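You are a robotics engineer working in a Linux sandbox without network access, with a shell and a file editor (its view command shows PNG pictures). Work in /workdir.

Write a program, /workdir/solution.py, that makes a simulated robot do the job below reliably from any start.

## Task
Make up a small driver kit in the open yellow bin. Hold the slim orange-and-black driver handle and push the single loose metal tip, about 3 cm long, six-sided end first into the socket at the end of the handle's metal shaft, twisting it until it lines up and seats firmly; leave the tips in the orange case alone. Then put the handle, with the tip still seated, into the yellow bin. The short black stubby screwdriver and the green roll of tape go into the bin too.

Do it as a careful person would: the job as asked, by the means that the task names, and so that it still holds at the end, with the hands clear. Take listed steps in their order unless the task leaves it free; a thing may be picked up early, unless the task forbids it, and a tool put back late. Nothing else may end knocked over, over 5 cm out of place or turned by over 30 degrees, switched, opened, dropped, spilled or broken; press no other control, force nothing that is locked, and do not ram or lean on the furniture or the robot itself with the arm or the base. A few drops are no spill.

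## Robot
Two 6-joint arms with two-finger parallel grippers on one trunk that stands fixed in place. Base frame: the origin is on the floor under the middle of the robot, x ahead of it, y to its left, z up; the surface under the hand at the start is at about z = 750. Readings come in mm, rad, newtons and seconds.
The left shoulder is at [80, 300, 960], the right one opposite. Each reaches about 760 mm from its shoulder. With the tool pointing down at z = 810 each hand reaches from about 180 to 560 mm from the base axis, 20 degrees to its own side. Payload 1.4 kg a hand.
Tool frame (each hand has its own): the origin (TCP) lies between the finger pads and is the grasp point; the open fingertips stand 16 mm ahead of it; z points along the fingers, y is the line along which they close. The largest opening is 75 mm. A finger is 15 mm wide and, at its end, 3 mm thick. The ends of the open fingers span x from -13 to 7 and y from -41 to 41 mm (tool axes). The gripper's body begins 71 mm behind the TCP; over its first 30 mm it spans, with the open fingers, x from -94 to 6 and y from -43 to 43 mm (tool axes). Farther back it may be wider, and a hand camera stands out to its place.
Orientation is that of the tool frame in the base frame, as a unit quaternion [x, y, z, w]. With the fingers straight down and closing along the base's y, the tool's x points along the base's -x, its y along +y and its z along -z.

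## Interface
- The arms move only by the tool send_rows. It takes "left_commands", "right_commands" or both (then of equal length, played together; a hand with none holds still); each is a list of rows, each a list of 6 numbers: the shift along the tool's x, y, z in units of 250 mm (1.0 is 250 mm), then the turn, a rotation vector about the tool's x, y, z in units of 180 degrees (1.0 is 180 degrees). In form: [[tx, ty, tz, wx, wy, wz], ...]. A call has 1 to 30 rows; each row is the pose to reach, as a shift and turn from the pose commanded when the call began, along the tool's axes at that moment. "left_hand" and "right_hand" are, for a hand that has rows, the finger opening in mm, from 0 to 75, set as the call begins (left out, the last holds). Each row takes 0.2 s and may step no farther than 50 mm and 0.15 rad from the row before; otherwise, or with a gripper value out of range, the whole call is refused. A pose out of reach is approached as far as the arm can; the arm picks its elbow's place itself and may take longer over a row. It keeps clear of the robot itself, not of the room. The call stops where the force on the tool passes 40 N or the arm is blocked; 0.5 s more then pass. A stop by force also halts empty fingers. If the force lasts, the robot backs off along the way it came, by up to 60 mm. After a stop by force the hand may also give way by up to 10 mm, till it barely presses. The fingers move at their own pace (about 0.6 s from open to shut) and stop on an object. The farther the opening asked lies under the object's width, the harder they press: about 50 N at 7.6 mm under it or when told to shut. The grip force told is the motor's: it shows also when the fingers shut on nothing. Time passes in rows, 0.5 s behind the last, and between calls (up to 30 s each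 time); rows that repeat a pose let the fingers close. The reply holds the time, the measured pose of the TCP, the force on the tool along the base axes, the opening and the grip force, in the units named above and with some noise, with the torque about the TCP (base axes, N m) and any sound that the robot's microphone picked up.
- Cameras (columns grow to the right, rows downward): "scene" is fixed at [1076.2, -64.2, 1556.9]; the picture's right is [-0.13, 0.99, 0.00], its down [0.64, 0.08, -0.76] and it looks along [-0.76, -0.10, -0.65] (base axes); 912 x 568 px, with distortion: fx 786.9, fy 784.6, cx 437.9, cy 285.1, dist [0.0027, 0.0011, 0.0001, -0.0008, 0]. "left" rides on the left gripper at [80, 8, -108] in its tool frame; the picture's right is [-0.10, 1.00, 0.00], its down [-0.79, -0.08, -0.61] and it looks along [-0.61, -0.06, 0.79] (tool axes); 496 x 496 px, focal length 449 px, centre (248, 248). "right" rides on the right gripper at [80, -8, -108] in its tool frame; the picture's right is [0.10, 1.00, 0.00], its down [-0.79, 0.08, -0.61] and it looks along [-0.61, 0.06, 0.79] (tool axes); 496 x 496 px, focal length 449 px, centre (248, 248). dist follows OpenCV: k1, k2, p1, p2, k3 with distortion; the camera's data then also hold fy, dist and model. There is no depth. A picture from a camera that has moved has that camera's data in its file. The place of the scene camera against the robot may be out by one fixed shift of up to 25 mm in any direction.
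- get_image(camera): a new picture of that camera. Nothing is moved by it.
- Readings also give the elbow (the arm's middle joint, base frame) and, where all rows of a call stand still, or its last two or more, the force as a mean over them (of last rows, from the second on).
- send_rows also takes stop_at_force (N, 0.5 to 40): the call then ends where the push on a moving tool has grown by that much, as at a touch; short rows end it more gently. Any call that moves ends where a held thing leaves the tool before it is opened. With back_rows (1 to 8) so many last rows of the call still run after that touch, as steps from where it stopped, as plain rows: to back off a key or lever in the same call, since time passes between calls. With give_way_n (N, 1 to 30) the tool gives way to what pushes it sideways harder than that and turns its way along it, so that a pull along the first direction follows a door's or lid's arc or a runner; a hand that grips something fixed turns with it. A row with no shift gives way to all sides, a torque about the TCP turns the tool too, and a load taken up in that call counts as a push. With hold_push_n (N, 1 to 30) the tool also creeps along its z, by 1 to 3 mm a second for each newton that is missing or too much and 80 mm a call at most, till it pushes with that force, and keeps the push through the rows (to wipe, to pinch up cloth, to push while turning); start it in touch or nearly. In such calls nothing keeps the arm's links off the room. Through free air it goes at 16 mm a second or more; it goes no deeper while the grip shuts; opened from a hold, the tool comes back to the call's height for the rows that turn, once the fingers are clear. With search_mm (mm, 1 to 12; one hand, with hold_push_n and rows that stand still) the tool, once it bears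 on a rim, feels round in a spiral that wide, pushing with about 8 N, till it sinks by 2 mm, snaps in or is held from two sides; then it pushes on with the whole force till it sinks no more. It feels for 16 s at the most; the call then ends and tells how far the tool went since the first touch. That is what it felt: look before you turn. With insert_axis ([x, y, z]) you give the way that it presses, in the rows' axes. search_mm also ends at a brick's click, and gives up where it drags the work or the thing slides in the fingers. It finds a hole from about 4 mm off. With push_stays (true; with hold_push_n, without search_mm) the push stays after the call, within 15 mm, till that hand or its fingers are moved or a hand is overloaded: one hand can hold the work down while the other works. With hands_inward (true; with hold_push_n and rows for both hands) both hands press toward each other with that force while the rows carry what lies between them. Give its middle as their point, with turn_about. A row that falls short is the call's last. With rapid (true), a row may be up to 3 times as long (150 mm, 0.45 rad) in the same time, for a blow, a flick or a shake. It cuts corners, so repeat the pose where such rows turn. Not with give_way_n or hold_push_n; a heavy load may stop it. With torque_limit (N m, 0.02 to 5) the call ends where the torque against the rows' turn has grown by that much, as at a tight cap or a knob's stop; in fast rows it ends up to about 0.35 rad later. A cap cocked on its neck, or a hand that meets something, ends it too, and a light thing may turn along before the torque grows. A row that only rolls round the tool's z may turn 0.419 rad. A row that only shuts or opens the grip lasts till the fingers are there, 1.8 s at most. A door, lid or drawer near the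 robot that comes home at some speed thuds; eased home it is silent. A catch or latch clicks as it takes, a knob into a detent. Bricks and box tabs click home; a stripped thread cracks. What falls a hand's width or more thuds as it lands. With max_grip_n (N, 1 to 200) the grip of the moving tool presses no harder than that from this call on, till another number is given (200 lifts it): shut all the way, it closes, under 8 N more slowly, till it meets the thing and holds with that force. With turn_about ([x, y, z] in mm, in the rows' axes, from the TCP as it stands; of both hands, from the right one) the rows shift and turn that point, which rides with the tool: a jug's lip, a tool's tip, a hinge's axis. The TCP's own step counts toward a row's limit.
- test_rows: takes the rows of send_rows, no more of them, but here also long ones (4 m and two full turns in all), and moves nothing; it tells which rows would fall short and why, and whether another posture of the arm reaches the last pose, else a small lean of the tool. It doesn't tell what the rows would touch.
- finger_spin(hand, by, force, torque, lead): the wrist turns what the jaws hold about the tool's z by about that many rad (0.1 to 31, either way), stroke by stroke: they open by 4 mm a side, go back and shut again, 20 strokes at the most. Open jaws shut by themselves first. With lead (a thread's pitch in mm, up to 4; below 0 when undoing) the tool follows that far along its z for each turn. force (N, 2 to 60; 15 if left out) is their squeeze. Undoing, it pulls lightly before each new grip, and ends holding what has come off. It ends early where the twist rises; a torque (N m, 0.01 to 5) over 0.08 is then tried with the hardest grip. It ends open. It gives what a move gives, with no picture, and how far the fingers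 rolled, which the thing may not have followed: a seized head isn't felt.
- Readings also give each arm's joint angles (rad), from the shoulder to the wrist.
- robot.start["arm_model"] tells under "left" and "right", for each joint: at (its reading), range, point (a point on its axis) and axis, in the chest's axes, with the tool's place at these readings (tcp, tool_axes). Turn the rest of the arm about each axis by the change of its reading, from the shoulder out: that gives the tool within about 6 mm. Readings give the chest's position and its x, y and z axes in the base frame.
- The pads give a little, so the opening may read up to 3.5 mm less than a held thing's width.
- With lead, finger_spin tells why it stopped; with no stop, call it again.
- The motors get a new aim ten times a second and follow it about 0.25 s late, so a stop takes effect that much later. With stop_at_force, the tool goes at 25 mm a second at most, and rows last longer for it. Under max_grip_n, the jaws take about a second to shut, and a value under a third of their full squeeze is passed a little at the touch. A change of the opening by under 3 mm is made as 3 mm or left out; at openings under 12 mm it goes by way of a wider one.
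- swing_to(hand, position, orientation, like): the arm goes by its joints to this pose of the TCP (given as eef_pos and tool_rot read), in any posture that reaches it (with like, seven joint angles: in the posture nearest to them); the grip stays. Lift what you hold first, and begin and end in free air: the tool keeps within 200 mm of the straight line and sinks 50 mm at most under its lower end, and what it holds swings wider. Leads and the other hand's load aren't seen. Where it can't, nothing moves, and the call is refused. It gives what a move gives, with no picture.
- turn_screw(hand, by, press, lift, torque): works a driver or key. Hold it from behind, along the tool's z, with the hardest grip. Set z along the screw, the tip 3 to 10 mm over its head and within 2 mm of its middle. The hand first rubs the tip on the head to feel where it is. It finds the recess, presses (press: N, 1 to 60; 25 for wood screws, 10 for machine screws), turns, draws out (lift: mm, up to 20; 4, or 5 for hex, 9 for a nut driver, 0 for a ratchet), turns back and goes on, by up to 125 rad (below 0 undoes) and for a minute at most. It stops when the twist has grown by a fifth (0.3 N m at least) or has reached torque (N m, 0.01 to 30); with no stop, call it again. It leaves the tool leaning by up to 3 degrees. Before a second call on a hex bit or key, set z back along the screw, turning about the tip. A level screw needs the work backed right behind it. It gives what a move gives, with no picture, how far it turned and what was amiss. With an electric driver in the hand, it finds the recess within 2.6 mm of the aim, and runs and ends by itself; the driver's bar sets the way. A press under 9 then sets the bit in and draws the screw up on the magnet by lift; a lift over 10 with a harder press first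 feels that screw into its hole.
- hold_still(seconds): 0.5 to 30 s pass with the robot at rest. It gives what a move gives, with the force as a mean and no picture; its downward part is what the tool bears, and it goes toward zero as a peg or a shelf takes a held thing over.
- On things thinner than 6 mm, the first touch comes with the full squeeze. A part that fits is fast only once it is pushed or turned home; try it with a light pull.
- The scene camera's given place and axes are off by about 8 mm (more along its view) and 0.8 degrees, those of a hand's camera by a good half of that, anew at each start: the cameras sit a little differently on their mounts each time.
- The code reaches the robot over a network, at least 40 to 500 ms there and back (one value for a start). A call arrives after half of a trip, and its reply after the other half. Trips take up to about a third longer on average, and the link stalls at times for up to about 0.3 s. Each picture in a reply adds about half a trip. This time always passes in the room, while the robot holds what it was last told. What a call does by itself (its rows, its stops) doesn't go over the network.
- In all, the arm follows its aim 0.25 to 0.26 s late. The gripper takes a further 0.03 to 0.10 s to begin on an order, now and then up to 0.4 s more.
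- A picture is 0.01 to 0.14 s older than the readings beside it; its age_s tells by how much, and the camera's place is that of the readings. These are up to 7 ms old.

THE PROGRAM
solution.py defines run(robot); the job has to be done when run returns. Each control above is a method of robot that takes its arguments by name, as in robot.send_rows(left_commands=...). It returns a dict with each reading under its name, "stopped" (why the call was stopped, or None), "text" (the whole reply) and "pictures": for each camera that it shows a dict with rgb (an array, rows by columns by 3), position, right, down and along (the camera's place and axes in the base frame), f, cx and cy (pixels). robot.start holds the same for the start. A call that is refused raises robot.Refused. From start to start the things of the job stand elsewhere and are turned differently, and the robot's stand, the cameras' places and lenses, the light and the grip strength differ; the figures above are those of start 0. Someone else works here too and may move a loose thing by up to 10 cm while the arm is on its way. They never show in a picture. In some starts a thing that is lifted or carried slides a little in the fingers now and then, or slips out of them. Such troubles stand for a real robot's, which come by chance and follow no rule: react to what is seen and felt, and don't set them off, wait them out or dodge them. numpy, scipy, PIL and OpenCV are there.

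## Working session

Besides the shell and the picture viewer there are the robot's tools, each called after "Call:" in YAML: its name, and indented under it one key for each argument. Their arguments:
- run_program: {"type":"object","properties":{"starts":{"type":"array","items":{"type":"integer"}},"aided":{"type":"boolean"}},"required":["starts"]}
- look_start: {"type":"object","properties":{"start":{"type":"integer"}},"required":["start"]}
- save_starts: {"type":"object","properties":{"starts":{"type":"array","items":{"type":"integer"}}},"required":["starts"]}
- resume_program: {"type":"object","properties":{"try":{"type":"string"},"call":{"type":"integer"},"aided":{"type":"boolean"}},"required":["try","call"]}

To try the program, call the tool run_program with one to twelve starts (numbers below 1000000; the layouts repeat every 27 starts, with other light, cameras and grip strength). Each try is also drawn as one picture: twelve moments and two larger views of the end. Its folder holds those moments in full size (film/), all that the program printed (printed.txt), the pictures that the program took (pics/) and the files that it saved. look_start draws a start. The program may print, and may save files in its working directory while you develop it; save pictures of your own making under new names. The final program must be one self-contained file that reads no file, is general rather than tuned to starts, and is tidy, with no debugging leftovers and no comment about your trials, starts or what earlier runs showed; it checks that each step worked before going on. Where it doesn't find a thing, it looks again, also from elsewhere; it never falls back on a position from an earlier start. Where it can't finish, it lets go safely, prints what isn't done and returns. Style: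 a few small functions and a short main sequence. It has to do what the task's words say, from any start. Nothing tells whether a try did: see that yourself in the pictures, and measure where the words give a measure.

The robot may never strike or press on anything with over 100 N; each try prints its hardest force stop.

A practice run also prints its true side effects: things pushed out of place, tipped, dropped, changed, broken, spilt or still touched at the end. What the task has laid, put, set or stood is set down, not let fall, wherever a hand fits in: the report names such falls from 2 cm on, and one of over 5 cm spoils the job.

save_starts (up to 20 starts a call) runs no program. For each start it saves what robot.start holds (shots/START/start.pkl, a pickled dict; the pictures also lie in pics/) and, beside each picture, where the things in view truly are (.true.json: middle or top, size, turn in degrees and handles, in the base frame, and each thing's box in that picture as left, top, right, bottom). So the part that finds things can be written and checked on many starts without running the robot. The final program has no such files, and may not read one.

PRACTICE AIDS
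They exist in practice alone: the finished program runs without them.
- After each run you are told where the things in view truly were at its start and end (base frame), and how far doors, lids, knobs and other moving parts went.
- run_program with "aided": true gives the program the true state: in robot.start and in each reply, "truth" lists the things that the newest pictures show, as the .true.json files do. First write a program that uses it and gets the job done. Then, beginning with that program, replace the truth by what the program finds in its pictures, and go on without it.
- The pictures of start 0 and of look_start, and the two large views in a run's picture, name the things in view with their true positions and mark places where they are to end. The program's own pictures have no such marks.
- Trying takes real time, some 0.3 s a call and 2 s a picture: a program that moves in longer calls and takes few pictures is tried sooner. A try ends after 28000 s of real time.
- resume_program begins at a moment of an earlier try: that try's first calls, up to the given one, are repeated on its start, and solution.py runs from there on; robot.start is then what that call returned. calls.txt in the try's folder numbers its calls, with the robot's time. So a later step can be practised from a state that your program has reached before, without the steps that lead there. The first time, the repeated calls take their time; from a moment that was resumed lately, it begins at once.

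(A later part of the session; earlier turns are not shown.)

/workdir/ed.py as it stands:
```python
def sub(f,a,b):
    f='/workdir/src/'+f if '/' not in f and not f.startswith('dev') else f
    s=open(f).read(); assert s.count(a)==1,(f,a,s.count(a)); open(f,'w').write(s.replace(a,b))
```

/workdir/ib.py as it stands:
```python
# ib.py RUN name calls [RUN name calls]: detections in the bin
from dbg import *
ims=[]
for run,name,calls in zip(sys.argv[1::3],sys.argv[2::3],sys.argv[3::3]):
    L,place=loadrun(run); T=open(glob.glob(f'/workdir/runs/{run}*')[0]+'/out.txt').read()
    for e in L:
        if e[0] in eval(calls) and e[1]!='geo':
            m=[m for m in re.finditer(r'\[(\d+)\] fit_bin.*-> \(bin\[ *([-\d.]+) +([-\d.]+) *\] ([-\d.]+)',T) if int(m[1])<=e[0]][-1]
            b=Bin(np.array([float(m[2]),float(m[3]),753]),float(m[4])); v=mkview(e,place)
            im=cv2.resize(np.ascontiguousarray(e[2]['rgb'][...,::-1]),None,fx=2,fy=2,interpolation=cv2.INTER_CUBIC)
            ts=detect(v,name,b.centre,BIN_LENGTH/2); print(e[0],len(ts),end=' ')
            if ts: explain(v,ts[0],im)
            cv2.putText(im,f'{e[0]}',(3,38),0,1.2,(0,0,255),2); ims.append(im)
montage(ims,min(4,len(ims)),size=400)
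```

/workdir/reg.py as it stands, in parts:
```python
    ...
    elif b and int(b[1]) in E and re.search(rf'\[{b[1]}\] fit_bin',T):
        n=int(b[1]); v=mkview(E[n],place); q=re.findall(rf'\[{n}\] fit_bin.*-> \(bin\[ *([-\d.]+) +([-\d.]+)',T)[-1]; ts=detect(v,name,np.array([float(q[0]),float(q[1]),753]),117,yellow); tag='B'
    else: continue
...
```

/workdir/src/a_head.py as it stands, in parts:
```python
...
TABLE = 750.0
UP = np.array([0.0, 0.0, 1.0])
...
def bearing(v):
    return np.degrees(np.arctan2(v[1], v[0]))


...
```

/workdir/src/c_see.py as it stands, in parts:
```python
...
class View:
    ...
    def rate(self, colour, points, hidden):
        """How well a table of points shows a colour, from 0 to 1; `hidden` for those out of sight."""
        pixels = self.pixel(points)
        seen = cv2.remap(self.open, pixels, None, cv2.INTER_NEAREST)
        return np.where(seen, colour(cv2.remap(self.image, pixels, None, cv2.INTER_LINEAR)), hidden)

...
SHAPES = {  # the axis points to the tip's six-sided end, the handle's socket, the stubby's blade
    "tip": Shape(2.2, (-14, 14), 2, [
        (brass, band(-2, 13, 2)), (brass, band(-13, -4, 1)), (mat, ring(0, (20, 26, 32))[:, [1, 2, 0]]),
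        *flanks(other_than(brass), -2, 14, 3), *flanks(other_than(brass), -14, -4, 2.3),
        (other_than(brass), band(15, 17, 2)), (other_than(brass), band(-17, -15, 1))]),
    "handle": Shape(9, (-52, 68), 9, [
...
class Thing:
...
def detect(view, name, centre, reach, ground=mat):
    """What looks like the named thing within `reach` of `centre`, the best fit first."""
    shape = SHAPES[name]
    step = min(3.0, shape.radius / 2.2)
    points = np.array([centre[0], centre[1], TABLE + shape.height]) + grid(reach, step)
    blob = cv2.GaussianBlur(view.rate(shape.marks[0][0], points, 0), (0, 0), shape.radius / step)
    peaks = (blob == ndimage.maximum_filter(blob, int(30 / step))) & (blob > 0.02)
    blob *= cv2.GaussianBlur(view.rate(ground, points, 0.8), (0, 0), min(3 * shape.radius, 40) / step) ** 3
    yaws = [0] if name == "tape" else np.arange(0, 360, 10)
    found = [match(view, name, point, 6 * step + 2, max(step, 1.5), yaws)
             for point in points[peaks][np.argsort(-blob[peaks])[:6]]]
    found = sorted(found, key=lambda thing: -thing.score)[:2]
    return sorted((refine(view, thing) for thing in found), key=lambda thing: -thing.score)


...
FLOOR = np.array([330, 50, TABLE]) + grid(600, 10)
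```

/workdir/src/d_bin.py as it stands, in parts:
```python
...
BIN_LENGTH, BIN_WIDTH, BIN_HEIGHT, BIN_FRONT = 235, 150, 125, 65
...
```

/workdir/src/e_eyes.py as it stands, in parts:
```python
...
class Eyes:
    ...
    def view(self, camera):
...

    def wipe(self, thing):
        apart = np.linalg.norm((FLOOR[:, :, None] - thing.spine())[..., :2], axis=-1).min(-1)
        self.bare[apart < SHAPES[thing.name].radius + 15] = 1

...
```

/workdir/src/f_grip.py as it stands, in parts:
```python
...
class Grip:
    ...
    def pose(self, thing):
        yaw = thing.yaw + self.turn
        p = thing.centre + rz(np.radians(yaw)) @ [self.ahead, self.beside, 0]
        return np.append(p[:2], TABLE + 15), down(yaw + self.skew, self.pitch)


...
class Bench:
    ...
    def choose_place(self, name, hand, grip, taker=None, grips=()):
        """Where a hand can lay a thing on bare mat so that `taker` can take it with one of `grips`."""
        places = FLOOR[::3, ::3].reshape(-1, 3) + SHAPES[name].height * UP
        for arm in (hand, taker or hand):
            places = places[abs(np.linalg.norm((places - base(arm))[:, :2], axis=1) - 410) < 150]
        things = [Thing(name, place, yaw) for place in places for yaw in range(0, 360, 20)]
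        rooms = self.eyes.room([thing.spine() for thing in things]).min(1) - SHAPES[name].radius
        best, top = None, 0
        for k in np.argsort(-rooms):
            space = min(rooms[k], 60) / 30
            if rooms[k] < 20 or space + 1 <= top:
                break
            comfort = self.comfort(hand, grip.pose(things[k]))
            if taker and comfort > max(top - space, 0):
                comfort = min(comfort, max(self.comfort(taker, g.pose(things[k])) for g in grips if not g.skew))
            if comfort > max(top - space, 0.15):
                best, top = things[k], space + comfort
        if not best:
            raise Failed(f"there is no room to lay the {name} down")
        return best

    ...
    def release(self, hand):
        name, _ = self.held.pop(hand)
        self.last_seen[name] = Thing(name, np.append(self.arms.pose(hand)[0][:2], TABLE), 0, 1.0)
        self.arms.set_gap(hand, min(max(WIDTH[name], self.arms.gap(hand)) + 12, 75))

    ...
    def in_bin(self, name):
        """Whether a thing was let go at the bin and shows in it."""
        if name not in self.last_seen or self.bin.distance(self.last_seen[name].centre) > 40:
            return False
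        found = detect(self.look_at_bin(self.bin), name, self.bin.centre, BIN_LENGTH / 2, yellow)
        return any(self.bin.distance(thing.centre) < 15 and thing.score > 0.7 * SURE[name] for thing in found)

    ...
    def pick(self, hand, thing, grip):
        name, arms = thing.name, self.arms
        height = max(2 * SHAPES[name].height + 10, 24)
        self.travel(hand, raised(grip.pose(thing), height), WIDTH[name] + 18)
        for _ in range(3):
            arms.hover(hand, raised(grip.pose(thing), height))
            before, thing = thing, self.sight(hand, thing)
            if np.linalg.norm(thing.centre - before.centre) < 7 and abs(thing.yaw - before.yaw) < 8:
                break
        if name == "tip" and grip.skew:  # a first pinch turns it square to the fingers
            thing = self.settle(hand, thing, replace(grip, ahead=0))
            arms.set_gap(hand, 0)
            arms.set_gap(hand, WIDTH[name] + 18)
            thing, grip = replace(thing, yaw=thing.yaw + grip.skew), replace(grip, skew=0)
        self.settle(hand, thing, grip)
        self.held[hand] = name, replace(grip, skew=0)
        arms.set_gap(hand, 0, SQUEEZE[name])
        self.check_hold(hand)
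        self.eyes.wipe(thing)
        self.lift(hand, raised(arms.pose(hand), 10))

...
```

View /tmp/c.png

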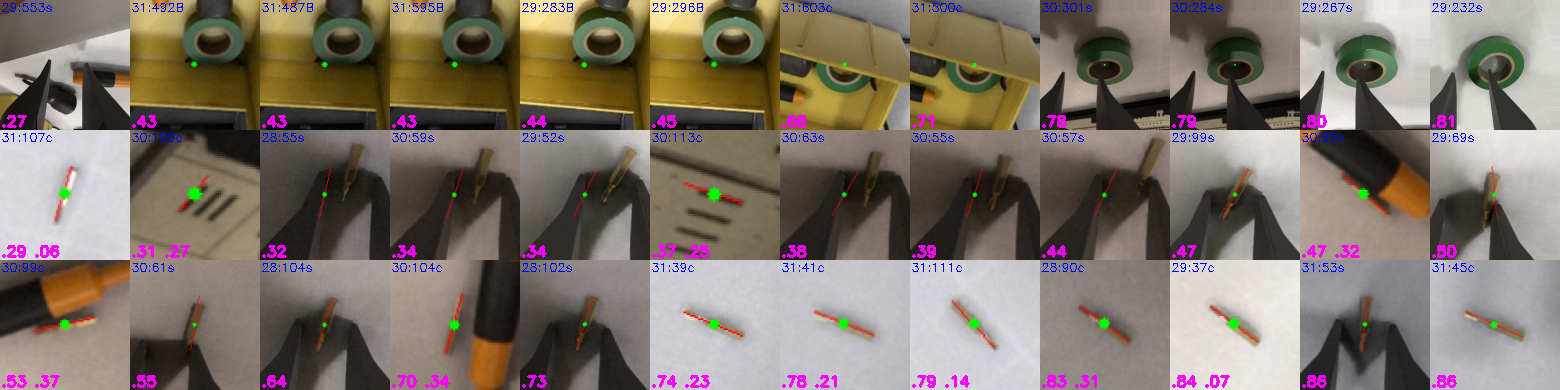

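```bash
cd /workdir; cat > /tmp/e.py <<'EOF'
from ed import sub
sub('c_see.py', "cv2.GaussianBlur(view.rate(shape.marks[0][0], points, 0), (0, 0), shape.radius / step)", 'ndimage.gaussian_filter(view.rate(shape.marks[0][0], points, 0), shape.radius / step, mode="constant")')
sub('f_grip.py', "self.bin.centre, BIN_LENGTH / 2, yellow)", "self.bin.centre, 140, yellow)")
sub('e_eyes.py', '''    def wipe(self, thing):''', '''    def mark(self, thing, bare):''')
sub('e_eyes.py', "radius + 15] = 1", "radius + 15] = bare")
sub('f_grip.py', "        self.eyes.wipe(thing)\n", "        self.eyes.mark(self.last_seen.pop(name), True)\n")
sub('f_grip.py', '''        places = FLOOR[::3, ::3].reshape(-1, 3) + SHAPES[name].height * UP
''', '''        for thing in self.last_seen.values():
            self.eyes.mark(thing, False)
        places = FLOOR[::3, ::3].reshape(-1, 3) + SHAPES[name].height * UP
''')
sub('f_grip.py', '''        name, _ = self.held.pop(hand)
        self.last_seen[name] = Thing(name, np.append(self.arms.pose(hand)[0][:2], TABLE), 0, 1.0)
''', '''        (name, grip), (p, R) = self.held.pop(hand), self.arms.pose(hand)
        self.last_seen[name] = Thing(name, np.append(p[:2], TABLE), bearing(R[:, 0]) - grip.turn, 1.0)
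''')
EOF
PYTHONPATH=. python /tmp/e.py; sed -i 's/753\]),117,yellow/753]),140,yellow/' reg.py; sh build.sh dev; python ib.py 033_start31 tape '(487,)' | cut -c1-80; grep -n "last_seen" src/*.py | cut -c1-140
```

```text
1411 solution.py
487 1 tape [ 490.2 -405.9  759.5] 0 0.95 .98 1 .92
src/f_grip.py:47:        self.last_seen = {}
src/f_grip.py:153:        if name in self.last_seen:
src/f_grip.py:154:            yield self.last_seen[name]
src/f_grip.py:182:                self.last_seen[name] = thing
src/f_grip.py:205:        for thing in self.last_seen.values():
src/f_grip.py:235:        self.last_seen[name] = Thing(name, np.append(p[:2], TABLE), bearing(R[:, 0]) - grip.turn, 1.0)
src/f_grip.py:243:        if name not in self.last_seen or self.bin.distance(self.last_seen[name].centre) > 40:
src/f_grip.py:306:        self.eyes.mark(self.last_seen.pop(name), True)
```

Call:
run_program:
  starts: [55,56,58,59]

```text
start 55: the program ran to its end; ended at 791 s after 459 calls; force stops 0; side effects: none; picture: runs/038_start55/film.png
truly, at the start (base frame, mm): bit handle middle [470.0, 150.0, 759.0], turned -90.0 degrees; parts bin middle [507.0, -278.0, 816.0], turned 91.0 degrees; insulating tape middle [366.0, -22.0, 759.0], turned -26.0 degrees; stubby screwdriver middle [428.0, 233.0, 766.0], turned -57.0 degrees; tweezers leg middle [602.0, 303.0, 754.0], turned to -0.0 degrees (shut 0.0, open 6.0); tweezers middle [608.0, 306.0, 754.0], turned 90.0 degrees; T10 star bit middle [430.0, -65.0, 752.0], turned -90.0 degrees; steel parts dish middle [680.0, 350.0, 759.0], turned 86.0 degrees; small plastic cup middle [650.0, 530.0, 772.0], turned 90.0 degrees; foam swab middle [668.0, 584.0, 753.0], turned 1.0 degrees; modem card middle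 [828.0, 315.0, 754.0], turned 78.0 degrees
truly, at the end (base frame, mm): bit handle middle [492.0, -327.0, 763.0], turned -88.0 degrees; parts bin middle [508.0, -291.0, 813.0], turned 94.0 degrees; insulating tape middle [575.0, -272.0, 764.0], turned -40.0 degrees; stubby screwdriver middle [419.0, 106.0, 766.0], turned -20.0 degrees; tweezers leg middle [602.0, 303.0, 754.0], turned to -0.0 degrees (shut 0.0, open 6.0); tweezers middle [608.0, 306.0, 754.0], turned 90.0 degrees; bench socket switch middle [665.0, -499.0, 789.0], turned to -14.0 degrees (shut -14.0, open 14.0); small plastic cup middle [650.0, 530.0, 772.0], turned 90.0 degrees; foam swab middle [668.0, 584.0, 753.0], turned 1.0 degrees; steel parts dish middle [680.0, 350.0, 759.0], turned 86.0 degrees
truly, parts that move: tweezers leg turns from 0 (shut) to 6 (open) degrees: -0 at the start, -0 to -0 on the way, -0 at the end; disc drive tray slides from 0 (shut) to 95 (open) mm: 0 at the start, 0 to 0 on the way, 0 at the end; bench socket switch turns from -14 (shut) to 14 (open) degrees: -14 at the start, -14 to -14 on the way, -14 at the end; disc drive eject button slides from 0 (shut) to 2 (open) mm: -0 at the start, -0 to -0 on the way, -0 at the end; bit case lid turns from 0 (shut) to 180 (open) degrees: 180 at the start, 180 to 180 on the way, 180 at the end; multimeter dial turns from 0 (shut) to 120 (open) degrees: 0 at the start, 0 to 0 on the way, 0 at the end
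Setback: the handle does not lie as it did.
Setback: a move was cut short: stopped in row 5 (left hand): the held thing left the tool; the commanded pose is now the measured one.
Setback: the stubby lies too far away.
Setback: the stubby lies too far away.
Not done: the stubby is not in the bin.

start 56: the program ran to its end; ended at 489 s after 315 calls; force stops 0; side effects: none; picture: runs/038_start56/film.png
truly, at the start (base frame, mm): bit handle middle [470.0, 200.0, 759.0], turned -90.0 degrees; parts bin middle [507.0, -228.0, 816.0], turned 91.0 degrees; insulating tape middle [472.0, 119.0, 759.0], turned -102.0 degrees; stubby screwdriver middle [446.0, 276.0, 766.0], turned -81.0 degrees; tweezers leg middle [602.0, 353.0, 754.0], turned to -0.0 degrees (shut 0.0, open 6.0); tweezers middle [608.0, 356.0, 754.0], turned 90.0 degrees; steel parts dish middle [680.0, 400.0, 759.0], turned 86.0 degrees; T10 star bit middle [430.0, -15.0, 752.0], turned -90.0 degrees
truly, at the end (base frame, mm): bit handle middle [488.0, -255.0, 763.0], turned -89.0 degrees; parts bin middle [508.0, -226.0, 812.0], turned 92.0 degrees; insulating tape middle [574.0, -200.0, 763.0], turned -74.0 degrees; stubby screwdriver middle [483.0, -200.0, 770.0], turned -178.0 degrees; T10 star bit middle [434.0, -255.0, 763.0], turned -89.0 degrees; tweezers leg middle [602.0, 353.0, 754.0], turned to -0.0 degrees (shut 0.0, open 6.0); tweezers middle [608.0, 356.0, 754.0], turned 90.0 degrees; steel parts dish middle [680.0, 400.0, 759.0], turned 86.0 degrees
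truly, parts that move: tweezers leg turns from 0 (shut) to 6 (open) degrees: -0 at the start, -0 to -0 on the way, -0 at the end; disc drive eject button slides from 0 (shut) to 2 (open) mm: -0 at the start, -0 to -0 on the way, -0 at the end; bench socket switch turns from -14 (shut) to 14 (open) degrees: -14 at the start, -14 to -14 on the way, -14 at the end; disc drive tray slides from 0 (shut) to 95 (open) mm: 0 at the start, 0 to 0 on the way, 0 at the end; bit case lid turns from 0 (shut) to 180 (open) degrees: 180 at the start, 180 to 180 on the way, 180 at the end
Setback: the cameras do not agree where the socket is.
Setback: the fingers came down on top of something at the tape.

start 58: the program ran to its end; ended at 560 s after 341 calls; force stops 0; side effects: none; picture: runs/038_start58/film.png
truly, at the start (base frame, mm): bit handle middle [370.0, 0.0, 759.0], turned -90.0 degrees; parts bin middle [407.0, -428.0, 816.0], turned 91.0 degrees; insulating tape middle [475.0, -46.0, 759.0], turned 20.0 degrees; stubby screwdriver middle [384.0, 131.0, 766.0], turned -123.0 degrees; T10 star bit middle [330.0, -215.0, 752.0], turned -90.0 degrees; small plastic cup middle [550.0, 380.0, 772.0], turned 90.0 degrees; tweezers leg middle [502.0, 153.0, 754.0], turned to -0.0 degrees (shut 0.0, open 6.0); tweezers middle [508.0, 156.0, 754.0], turned 90.0 degrees; foam swab middle [568.0, 434.0, 753.0], turned 1.0 degrees; steel parts dish middle [580.0, 200.0, 759.0], turned 86.0 degrees; soldering iron cord middle [681.0, -377.0, 778.0]; soldering iron plug middle [565.0, -570.0, 807.0], turned 90.0 degrees; disc drive tray middle [683.0, -404.0, 764.0], slid to 0.0 (shut 0.0, open 95.0); laptop bottom shell middle [681.0, -117.0, 775.0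], turned 90.0 degrees; disc drive middle [694.0, -407.0, 765.0], turned 97.0 degrees; palm rest middle [702.0, -411.0, 756.0], turned 90.0 degrees
truly, at the end (base frame, mm): bit handle middle [384.0, -459.0, 763.0], turned -90.0 degrees; parts bin middle [409.0, -426.0, 813.0], turned 92.0 degrees; insulating tape middle [474.0, -398.0, 764.0], turned 79.0 degrees; stubby screwdriver middle [350.0, 36.0, 766.0], turned -120.0 degrees; soldering iron plug middle [565.0, -570.0, 807.0], turned 90.0 degrees; bench socket switch middle [565.0, -649.0, 789.0], turned to -14.0 degrees (shut -14.0, open 14.0); tweezers leg middle [502.0, 153.0, 754.0], turned to -0.0 degrees (shut 0.0, open 6.0); tweezers middle [508.0, 156.0, 754.0], turned 90.0 degrees; steel parts dish middle [580.0, 200.0, 759.0], turned 86.0 degrees; soldering iron cord middle [682.0, -380.0, 778.0]; disc drive tray middle [683.0, -404.0, 764.0], slid to 0.0 (shut 0.0, open 95.0); disc drive middle [694.0, -407.0, 765.0], turned 97.0 degrees
truly, parts that move: tweezers leg turns from 0 (shut) to 6 (open) degrees: -0 at the start, -0 to -0 on the way, -0 at the end; disc drive tray slides from 0 (shut) to 95 (open) mm: 0 at the start, 0 to 0 on the way, 0 at the end; bench socket switch turns from -14 (shut) to 14 (open) degrees: -14 at the start, -14 to -14 on the way, -14 at the end; disc drive eject button slides from 0 (shut) to 2 (open) mm: -0 at the start, -0 to -0 on the way, -0 at the end; bit case lid turns from 0 (shut) to 180 (open) degrees: 180 at the start, 180 to 180 on the way, 180 at the end; multimeter dial turns from 0 (shut) to 120 (open) degrees: 0 at the start, 0 to 0 on the way, 0 at the end
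Setback: the fingers came down on top of something at the stubby.
Setback: the fingers came down on top of something at the stubby.
Setback: the fingers came down on top of something at the stubby.
Not done: the stubby is not in the bin.

start 59: the program ran to its end; ended at 608 s after 314 calls; force stops 0; side effects: none; picture: runs/038_start59/film.png
truly, at the start (base frame, mm): bit handle middle [470.0, 150.0, 759.0], turned -90.0 degrees; parts bin middle [507.0, -278.0, 816.0], turned 91.0 degrees; insulating tape middle [397.0, 214.0, 759.0], turned 165.0 degrees; stubby screwdriver middle [507.0, 369.0, 766.0], turned 6.0 degrees; tweezers leg middle [602.0, 303.0, 754.0], turned to -0.0 degrees (shut 0.0, open 6.0); tweezers middle [608.0, 306.0, 754.0], turned 90.0 degrees; T10 star bit middle [430.0, -65.0, 752.0], turned -90.0 degrees; steel parts dish middle [680.0, 350.0, 759.0], turned 86.0 degrees; small plastic cup middle [650.0, 530.0, 772.0], turned 90.0 degrees; soldering iron plug middle [665.0, -420.0, 807.0], turned 90.0 degrees; foam swab middle [668.0, 584.0, 753.0], turned 1.0 degrees; bench socket switch middle [665.0, -499.0, 789.0], turned to -14.0 degrees (shut -14.0, open 14.0)
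truly, at the end (base frame, mm): bit handle middle [491.0, -304.0, 763.0], turned -88.0 degrees; parts bin middle [508.0, -276.0, 813.0], turned 92.0 degrees; insulating tape middle [579.0, -244.0, 767.0], turned -90.0 degrees; stubby screwdriver middle [491.0, -255.0, 770.0], turned 179.0 degrees; soldering iron plug middle [665.0, -420.0, 807.0], turned 90.0 degrees; tweezers leg middle [602.0, 303.0, 754.0], turned to -0.0 degrees (shut 0.0, open 6.0); tweezers middle [608.0, 306.0, 754.0], turned 90.0 degrees; bench socket switch middle [665.0, -499.0, 789.0], turned to -14.0 degrees (shut -14.0, open 14.0); small plastic cup middle [650.0, 530.0, 772.0], turned 90.0 degrees; foam swab middle [668.0, 584.0, 753.0], turned 1.0 degrees; steel parts dish middle [680.0, 350.0, 759.0], turned 86.0 degrees
truly, parts that move: tweezers leg turns from 0 (shut) to 6 (open) degrees: -0 at the start, -0 to -0 on the way, -0 at the end; bench socket switch turns from -14 (shut) to 14 (open) degrees: -14 at the start, -14 to -14 on the way, -14 at the end; disc drive tray slides from 0 (shut) to 95 (open) mm: 0 at the start, 0 to 0 on the way, 0 at the end; disc drive eject button slides from 0 (shut) to 2 (open) mm: -0 at the start, -0 to -0 on the way, -0 at the end; bit case lid turns from 0 (shut) to 180 (open) degrees: 180 at the start, 180 to 180 on the way, 180 at the end; multimeter dial turns from 0 (shut) to 120 (open) degrees: 0 at the start, 0 to 0 on the way, 0 at the end
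Setback: a move was cut short: stopped in row 5 (left hand): the held thing left the tool; the commanded pose is now the measured one.
```

```bash
cd /workdir; ls; wc -l src/*; cat src/a_head.py src/b_arm.py
```

```text
__pycache__
build.sh
cv.py
dbg.py
dev.py
dev_tail.py
dt.py
ed.py
exp.py
exp_ins.py
exp_pick.py
fine.py
fine2.py
geo.py
ib.py
kin.py
lg.sh
lv.py
pics
prof.py
reg.py
runs
sg.py
shots
show.sh
soft.py
solution.py
src
start0
t_hand.py
t_scene.py
tipz.py
tl.py
tools.py
view.py
vis.py
   62 src/a_head.py
  180 src/b_arm.py
  239 src/c_see.py
   62 src/d_bin.py
   66 src/e_eyes.py
  371 src/f_grip.py
  290 src/g_mate.py
   67 src/h_main.py
 1337 total
"""Seat the loose tip in the driver handle, then put handle, stubby driver and tape into the bin.

Lengths are in mm and forces in N. A pose is a pair (position, rotation matrix) in the base frame.
"""
import re
from contextlib import suppress
from dataclasses import dataclass, replace
from itertools import product

import cv2
import numpy as np
from scipy import ndimage, optimize
from scipy.spatial.transform import Rotation

TABLE = 750.0
UP = np.array([0.0, 0.0, 1.0])
SIDE = {"left": 1, "right": -1}
OTHER = {"left": "right", "right": "left"}


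class Failed(Exception):
    """A step did not work out."""


def unit(v):
    return np.asarray(v, float) / np.linalg.norm(v)


def ramp(v, zero, one):
    return np.clip((v - zero) / (one - zero), 0, 1)


def heading(degrees):
    return np.array([np.cos(np.radians(degrees)), np.sin(np.radians(degrees)), 0.0])


def bearing(v):
    return np.degrees(np.arctan2(v[1], v[0]))


def rx(a):
    return np.array([[1, 0, 0], [0, np.cos(a), -np.sin(a)], [0, np.sin(a), np.cos(a)]])


def ry(a):
    return np.array([[np.cos(a), 0, np.sin(a)], [0, 1, 0], [-np.sin(a), 0, np.cos(a)]])


def rz(a):
    return np.array([[np.cos(a), -np.sin(a), 0], [np.sin(a), np.cos(a), 0], [0, 0, 1]])


def turned(degrees):
    """Rotation matrix of a rotation vector in degrees."""
    return Rotation.from_rotvec(np.radians(degrees)).as_matrix()


def down(yaw, pitch=0, roll=0):
    """Fingers down, tool x heading `yaw`; then rolled about that heading and pitched about tool y."""
    return rz(np.radians(yaw)) @ rx(np.pi + np.radians(roll)) @ ry(np.radians(pitch))


# ---------------------------------------------------------------- the arms

UPPER_ARM, FOREARM, FOREARM_BEND, WRIST = 264.0, 252.2, 0.240, 74.2
TCP_OFFSET = np.array([43.95, 0, 166.08])
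LOWEST = np.array([-2.58, -1.536, FOREARM_BEND + 0.35, -1.536, -1.536, -2.059])
HIGHEST = np.array([2.58, 2.059, 3.054, 1.536, 1.536, 2.059])
STIFFNESS = np.array([80, 80, 80, 10, 10, 10]) * 1000.0  # N mm per rad
STICTION = np.array([0.004, 0.014, 0.005, 0.007, 0.008, 0.008])  # rad


def base(hand):
    return np.array([60, 300 * SIDE[hand], 960.0])


def chain(hand, q):
    """A point on each joint's axis, these axes, and the tool's orientation."""
    turret = rz(q[0])
    shoulder = base(hand) + 20 * turret[:, 0]
    elbow = shoulder + UPPER_ARM * (turret @ ry(q[1]))[:, 2]
    knuckle = elbow + FOREARM * (turret @ ry(q[1] + q[2] - FOREARM_BEND))[:, 2]
    link = turret @ ry(q[1] + q[2] + q[3])
    wrist, R = knuckle + WRIST * link[:, 2], link @ rx(q[4]) @ rz(q[5])
    return [base(hand), shoulder, elbow, knuckle, wrist, wrist], [UP, *3 * [turret[:, 1]], link[:, 0], R[:, 2]], R


def forward(hand, q):
    points, _, R = chain(hand, q)
    return points[-1] + R @ TCP_OFFSET, R


def inverse(hand, pose):
    wrist = pose[0] - pose[1] @ TCP_OFFSET - base(hand)
    turret = np.arctan2(wrist[1], wrist[0])
    M = rz(-turret) @ pose[1]
    pitch = np.arctan2(M[0, 2], M[2, 2]) % (2 * np.pi)
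    r, z = np.hypot(*wrist[:2]) - 20 - WRIST * np.sin(pitch), wrist[2] - WRIST * np.cos(pitch)
    bend = np.arccos(np.clip((r * r + z * z - UPPER_ARM ** 2 - FOREARM ** 2) / (2 * UPPER_ARM * FOREARM), -1, 1))
    shoulder = np.arctan2(r, z) - np.arctan2(FOREARM * np.sin(bend), UPPER_ARM + FOREARM * np.cos(bend))
    elbow = bend + FOREARM_BEND
    return np.array([turret, shoulder, elbow, pitch - shoulder - elbow, -np.arcsin(M[1, 2]), np.arctan2(M[1, 0], M[1, 1])])


def slack(hand, pose, joints=slice(6)):
    """How far the joints stay from their limits at a pose, in rad; below zero out of reach."""
    q = inverse(hand, pose)
    return np.minimum(q - LOWEST, HIGHEST - q)[joints].min()


def lean(hand, q, point, force):
    """How far the soft joints must be sent past q to press with a force at a point."""
    points, axes, _ = chain(hand, q)
    return np.cross(axes, point - np.array(points)) @ force / STIFFNESS


def raised(pose, height):
    return pose[0] + height * UP, pose[1]


def leaned_out(hand, pose, degrees):
    """The pose with the fingers swung away from the arm's base."""
    return pose[0], turned(unit(np.cross(pose[0] - base(hand), UP)) * degrees) @ pose[1]


def column(hand, pose, top):
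    """Poses straight up from a pose to a height, leaning out where the arm could not reach otherwise."""
    poses, degrees = [pose], 0
    for z in np.linspace(pose[0][2], top, int(np.ceil(max(top - pose[0][2], 0) / 30)) + 1)[1:]:
        upright = np.append(pose[0][:2], z), pose[1]
        while degrees < min(z - pose[0][2], 120) / 2 and slack(hand, leaned_out(hand, upright, degrees), [2, 3]) < 0.08:
            degrees += 2
        poses.append(leaned_out(hand, upright, degrees))
    return poses


def waypoints(hand, stations):
    """Joint positions from the first station through the others, close enough together to be rows."""
    path = []
    for a, b in zip(stations, stations[1:]):
        (p, R), (p1, R1) = forward(hand, a), forward(hand, b)
        turn = Rotation.from_matrix(R.T @ R1).magnitude()
        rows = max(np.linalg.norm(p1 - p) / 35, turn / 0.11, abs(b - a).max() / 0.09, abs(b - a)[:3].max() / 0.065)
        path += list(np.linspace(a, b, int(rows) + 2)[1:])
    return path


class Arms:
    """Moves the arms by their joints, and learns by how much these trail their commands."""

    def __init__(self, robot):
        self.robot, self.state, self.sounds = robot, robot.start, []
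        self.command = {hand: self.joints(hand) for hand in SIDE}
        self.trail = {hand: np.zeros(6) for hand in SIDE}

    def pose(self, hand):
        return np.array(self.state[f"{hand}_eef_pos"]), Rotation.from_quat(self.state[f"{hand}_tool_rot"]).as_matrix()

    def joints(self, hand):
        return inverse(hand, self.pose(hand))

    def aim(self, hand):
        return self.command[hand] - self.trail[hand]

    def gap(self, hand):
        return self.state[f"{hand}_finger_gap"]

    def sent(self, hand, q):
        now = self.command[hand]
        return np.clip(q + self.trail[hand], np.minimum(LOWEST + 0.02, now), np.maximum(HIGHEST - 0.02, now))

    def rows(self, hand, path):
        p0, R0 = forward(hand, self.command[hand])
        rows, last = [], np.zeros(3)
        for q in path:
            p, R = forward(hand, self.sent(hand, q))
            turn = Rotation.from_matrix(R0.T @ R).as_rotvec() / np.pi
            last = turn - 2 * unit(turn) if np.linalg.norm(turn - last) > 1 else turn
            rows.append([*(p - p0) @ R0 / 250, *last])
        return {f"{hand}_commands": np.array(rows).tolist()}

    def allows(self, hand, stations):
        """Whether the arm can pass these joint positions without meeting the robot itself."""
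        path = waypoints(hand, [self.aim(hand), *stations])
        path = path[::-(len(path) // 30 + 1)][::-1]
        return "fall short" not in self.robot.test_rows(**self.rows(hand, path))["text"]

    def send(self, paths, **options):
        """Play one call's rows; raises Failed where the call is cut short."""
        for hand, path in paths.items():
            options.update(self.rows(hand, path))
        try:
            self.state = self.robot.send_rows(**options)
        except self.robot.Refused as refusal:
            raise Failed(f"a move was refused: {refusal}")
        self.sounds += re.findall("snap|pop", str(self.state.get("heard")))
        stop = self.state["stopped"] or ("out of reach" in self.state["text"] and "out of reach")
        for hand, path in paths.items():
            self.command[hand] = self.joints(hand) if stop else self.sent(hand, path[-1])
        if stop:
            raise Failed(f"a move was cut short: {stop}")

    def align(self, hand):
        """Command the present pose outright, after a call that ended at an unknown one."""
        p, R = forward(hand, self.command[hand])
        with suppress(self.robot.Refused):
            self.state = self.robot.swing_to(hand=hand, position=p.tolist(), like=self.state[f"{hand}_joint angles"],
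                                             orientation=Rotation.from_matrix(R).as_quat().tolist())

    def follow(self, hand, stations, gap=None, **options):
        path = waypoints(hand, [self.aim(hand), *stations])
        if gap is not None:
            options[f"{hand}_hand"] = gap
        for start in range(0, len(path), 20):
            self.send({hand: path[start:start + 20]}, **options)

    def learn(self, hand, wanted, gain=1.0):
        self.trail[hand] = np.clip(self.trail[hand] + gain * (wanted - self.joints(hand)), -0.08, 0.08)

    def move(self, hand, stations, gap=None):
        """Move through free air."""
        self.follow(hand, stations, gap)
        self.learn(hand, stations[-1], 0.7)

    def ease(self, hand, goal, away, *onward):
        """Come to `goal` from the side of `away`, every joint far enough to take up its friction."""
        back = np.where(away - goal < -0.004, -1, 1) * np.maximum(abs(away - goal), 3 * STICTION)
        self.follow(hand, [goal + k * back for k in (1, 1, 0.8, 0.6, 0.4, 0.2, 0)] + list(onward))

    def hover(self, hand, pose):
        q = inverse(hand, pose)
        self.ease(hand, q, inverse(hand, raised(pose, 15)))
        self.learn(hand, q)

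    def touch(self, hand, pose):
        """Press the fingertips lightly on what lies under them."""
        q, near = inverse(hand, pose), inverse(hand, raised(pose, 6))
        self.ease(hand, near, inverse(hand, raised(pose, 21)), near, q, q + lean(hand, q, pose[0], -2 * UP))

    def set_gap(self, hand, gap, squeeze=200):
        self.follow(hand, 5 * [self.aim(hand)], gap, max_grip_n=squeeze)
```

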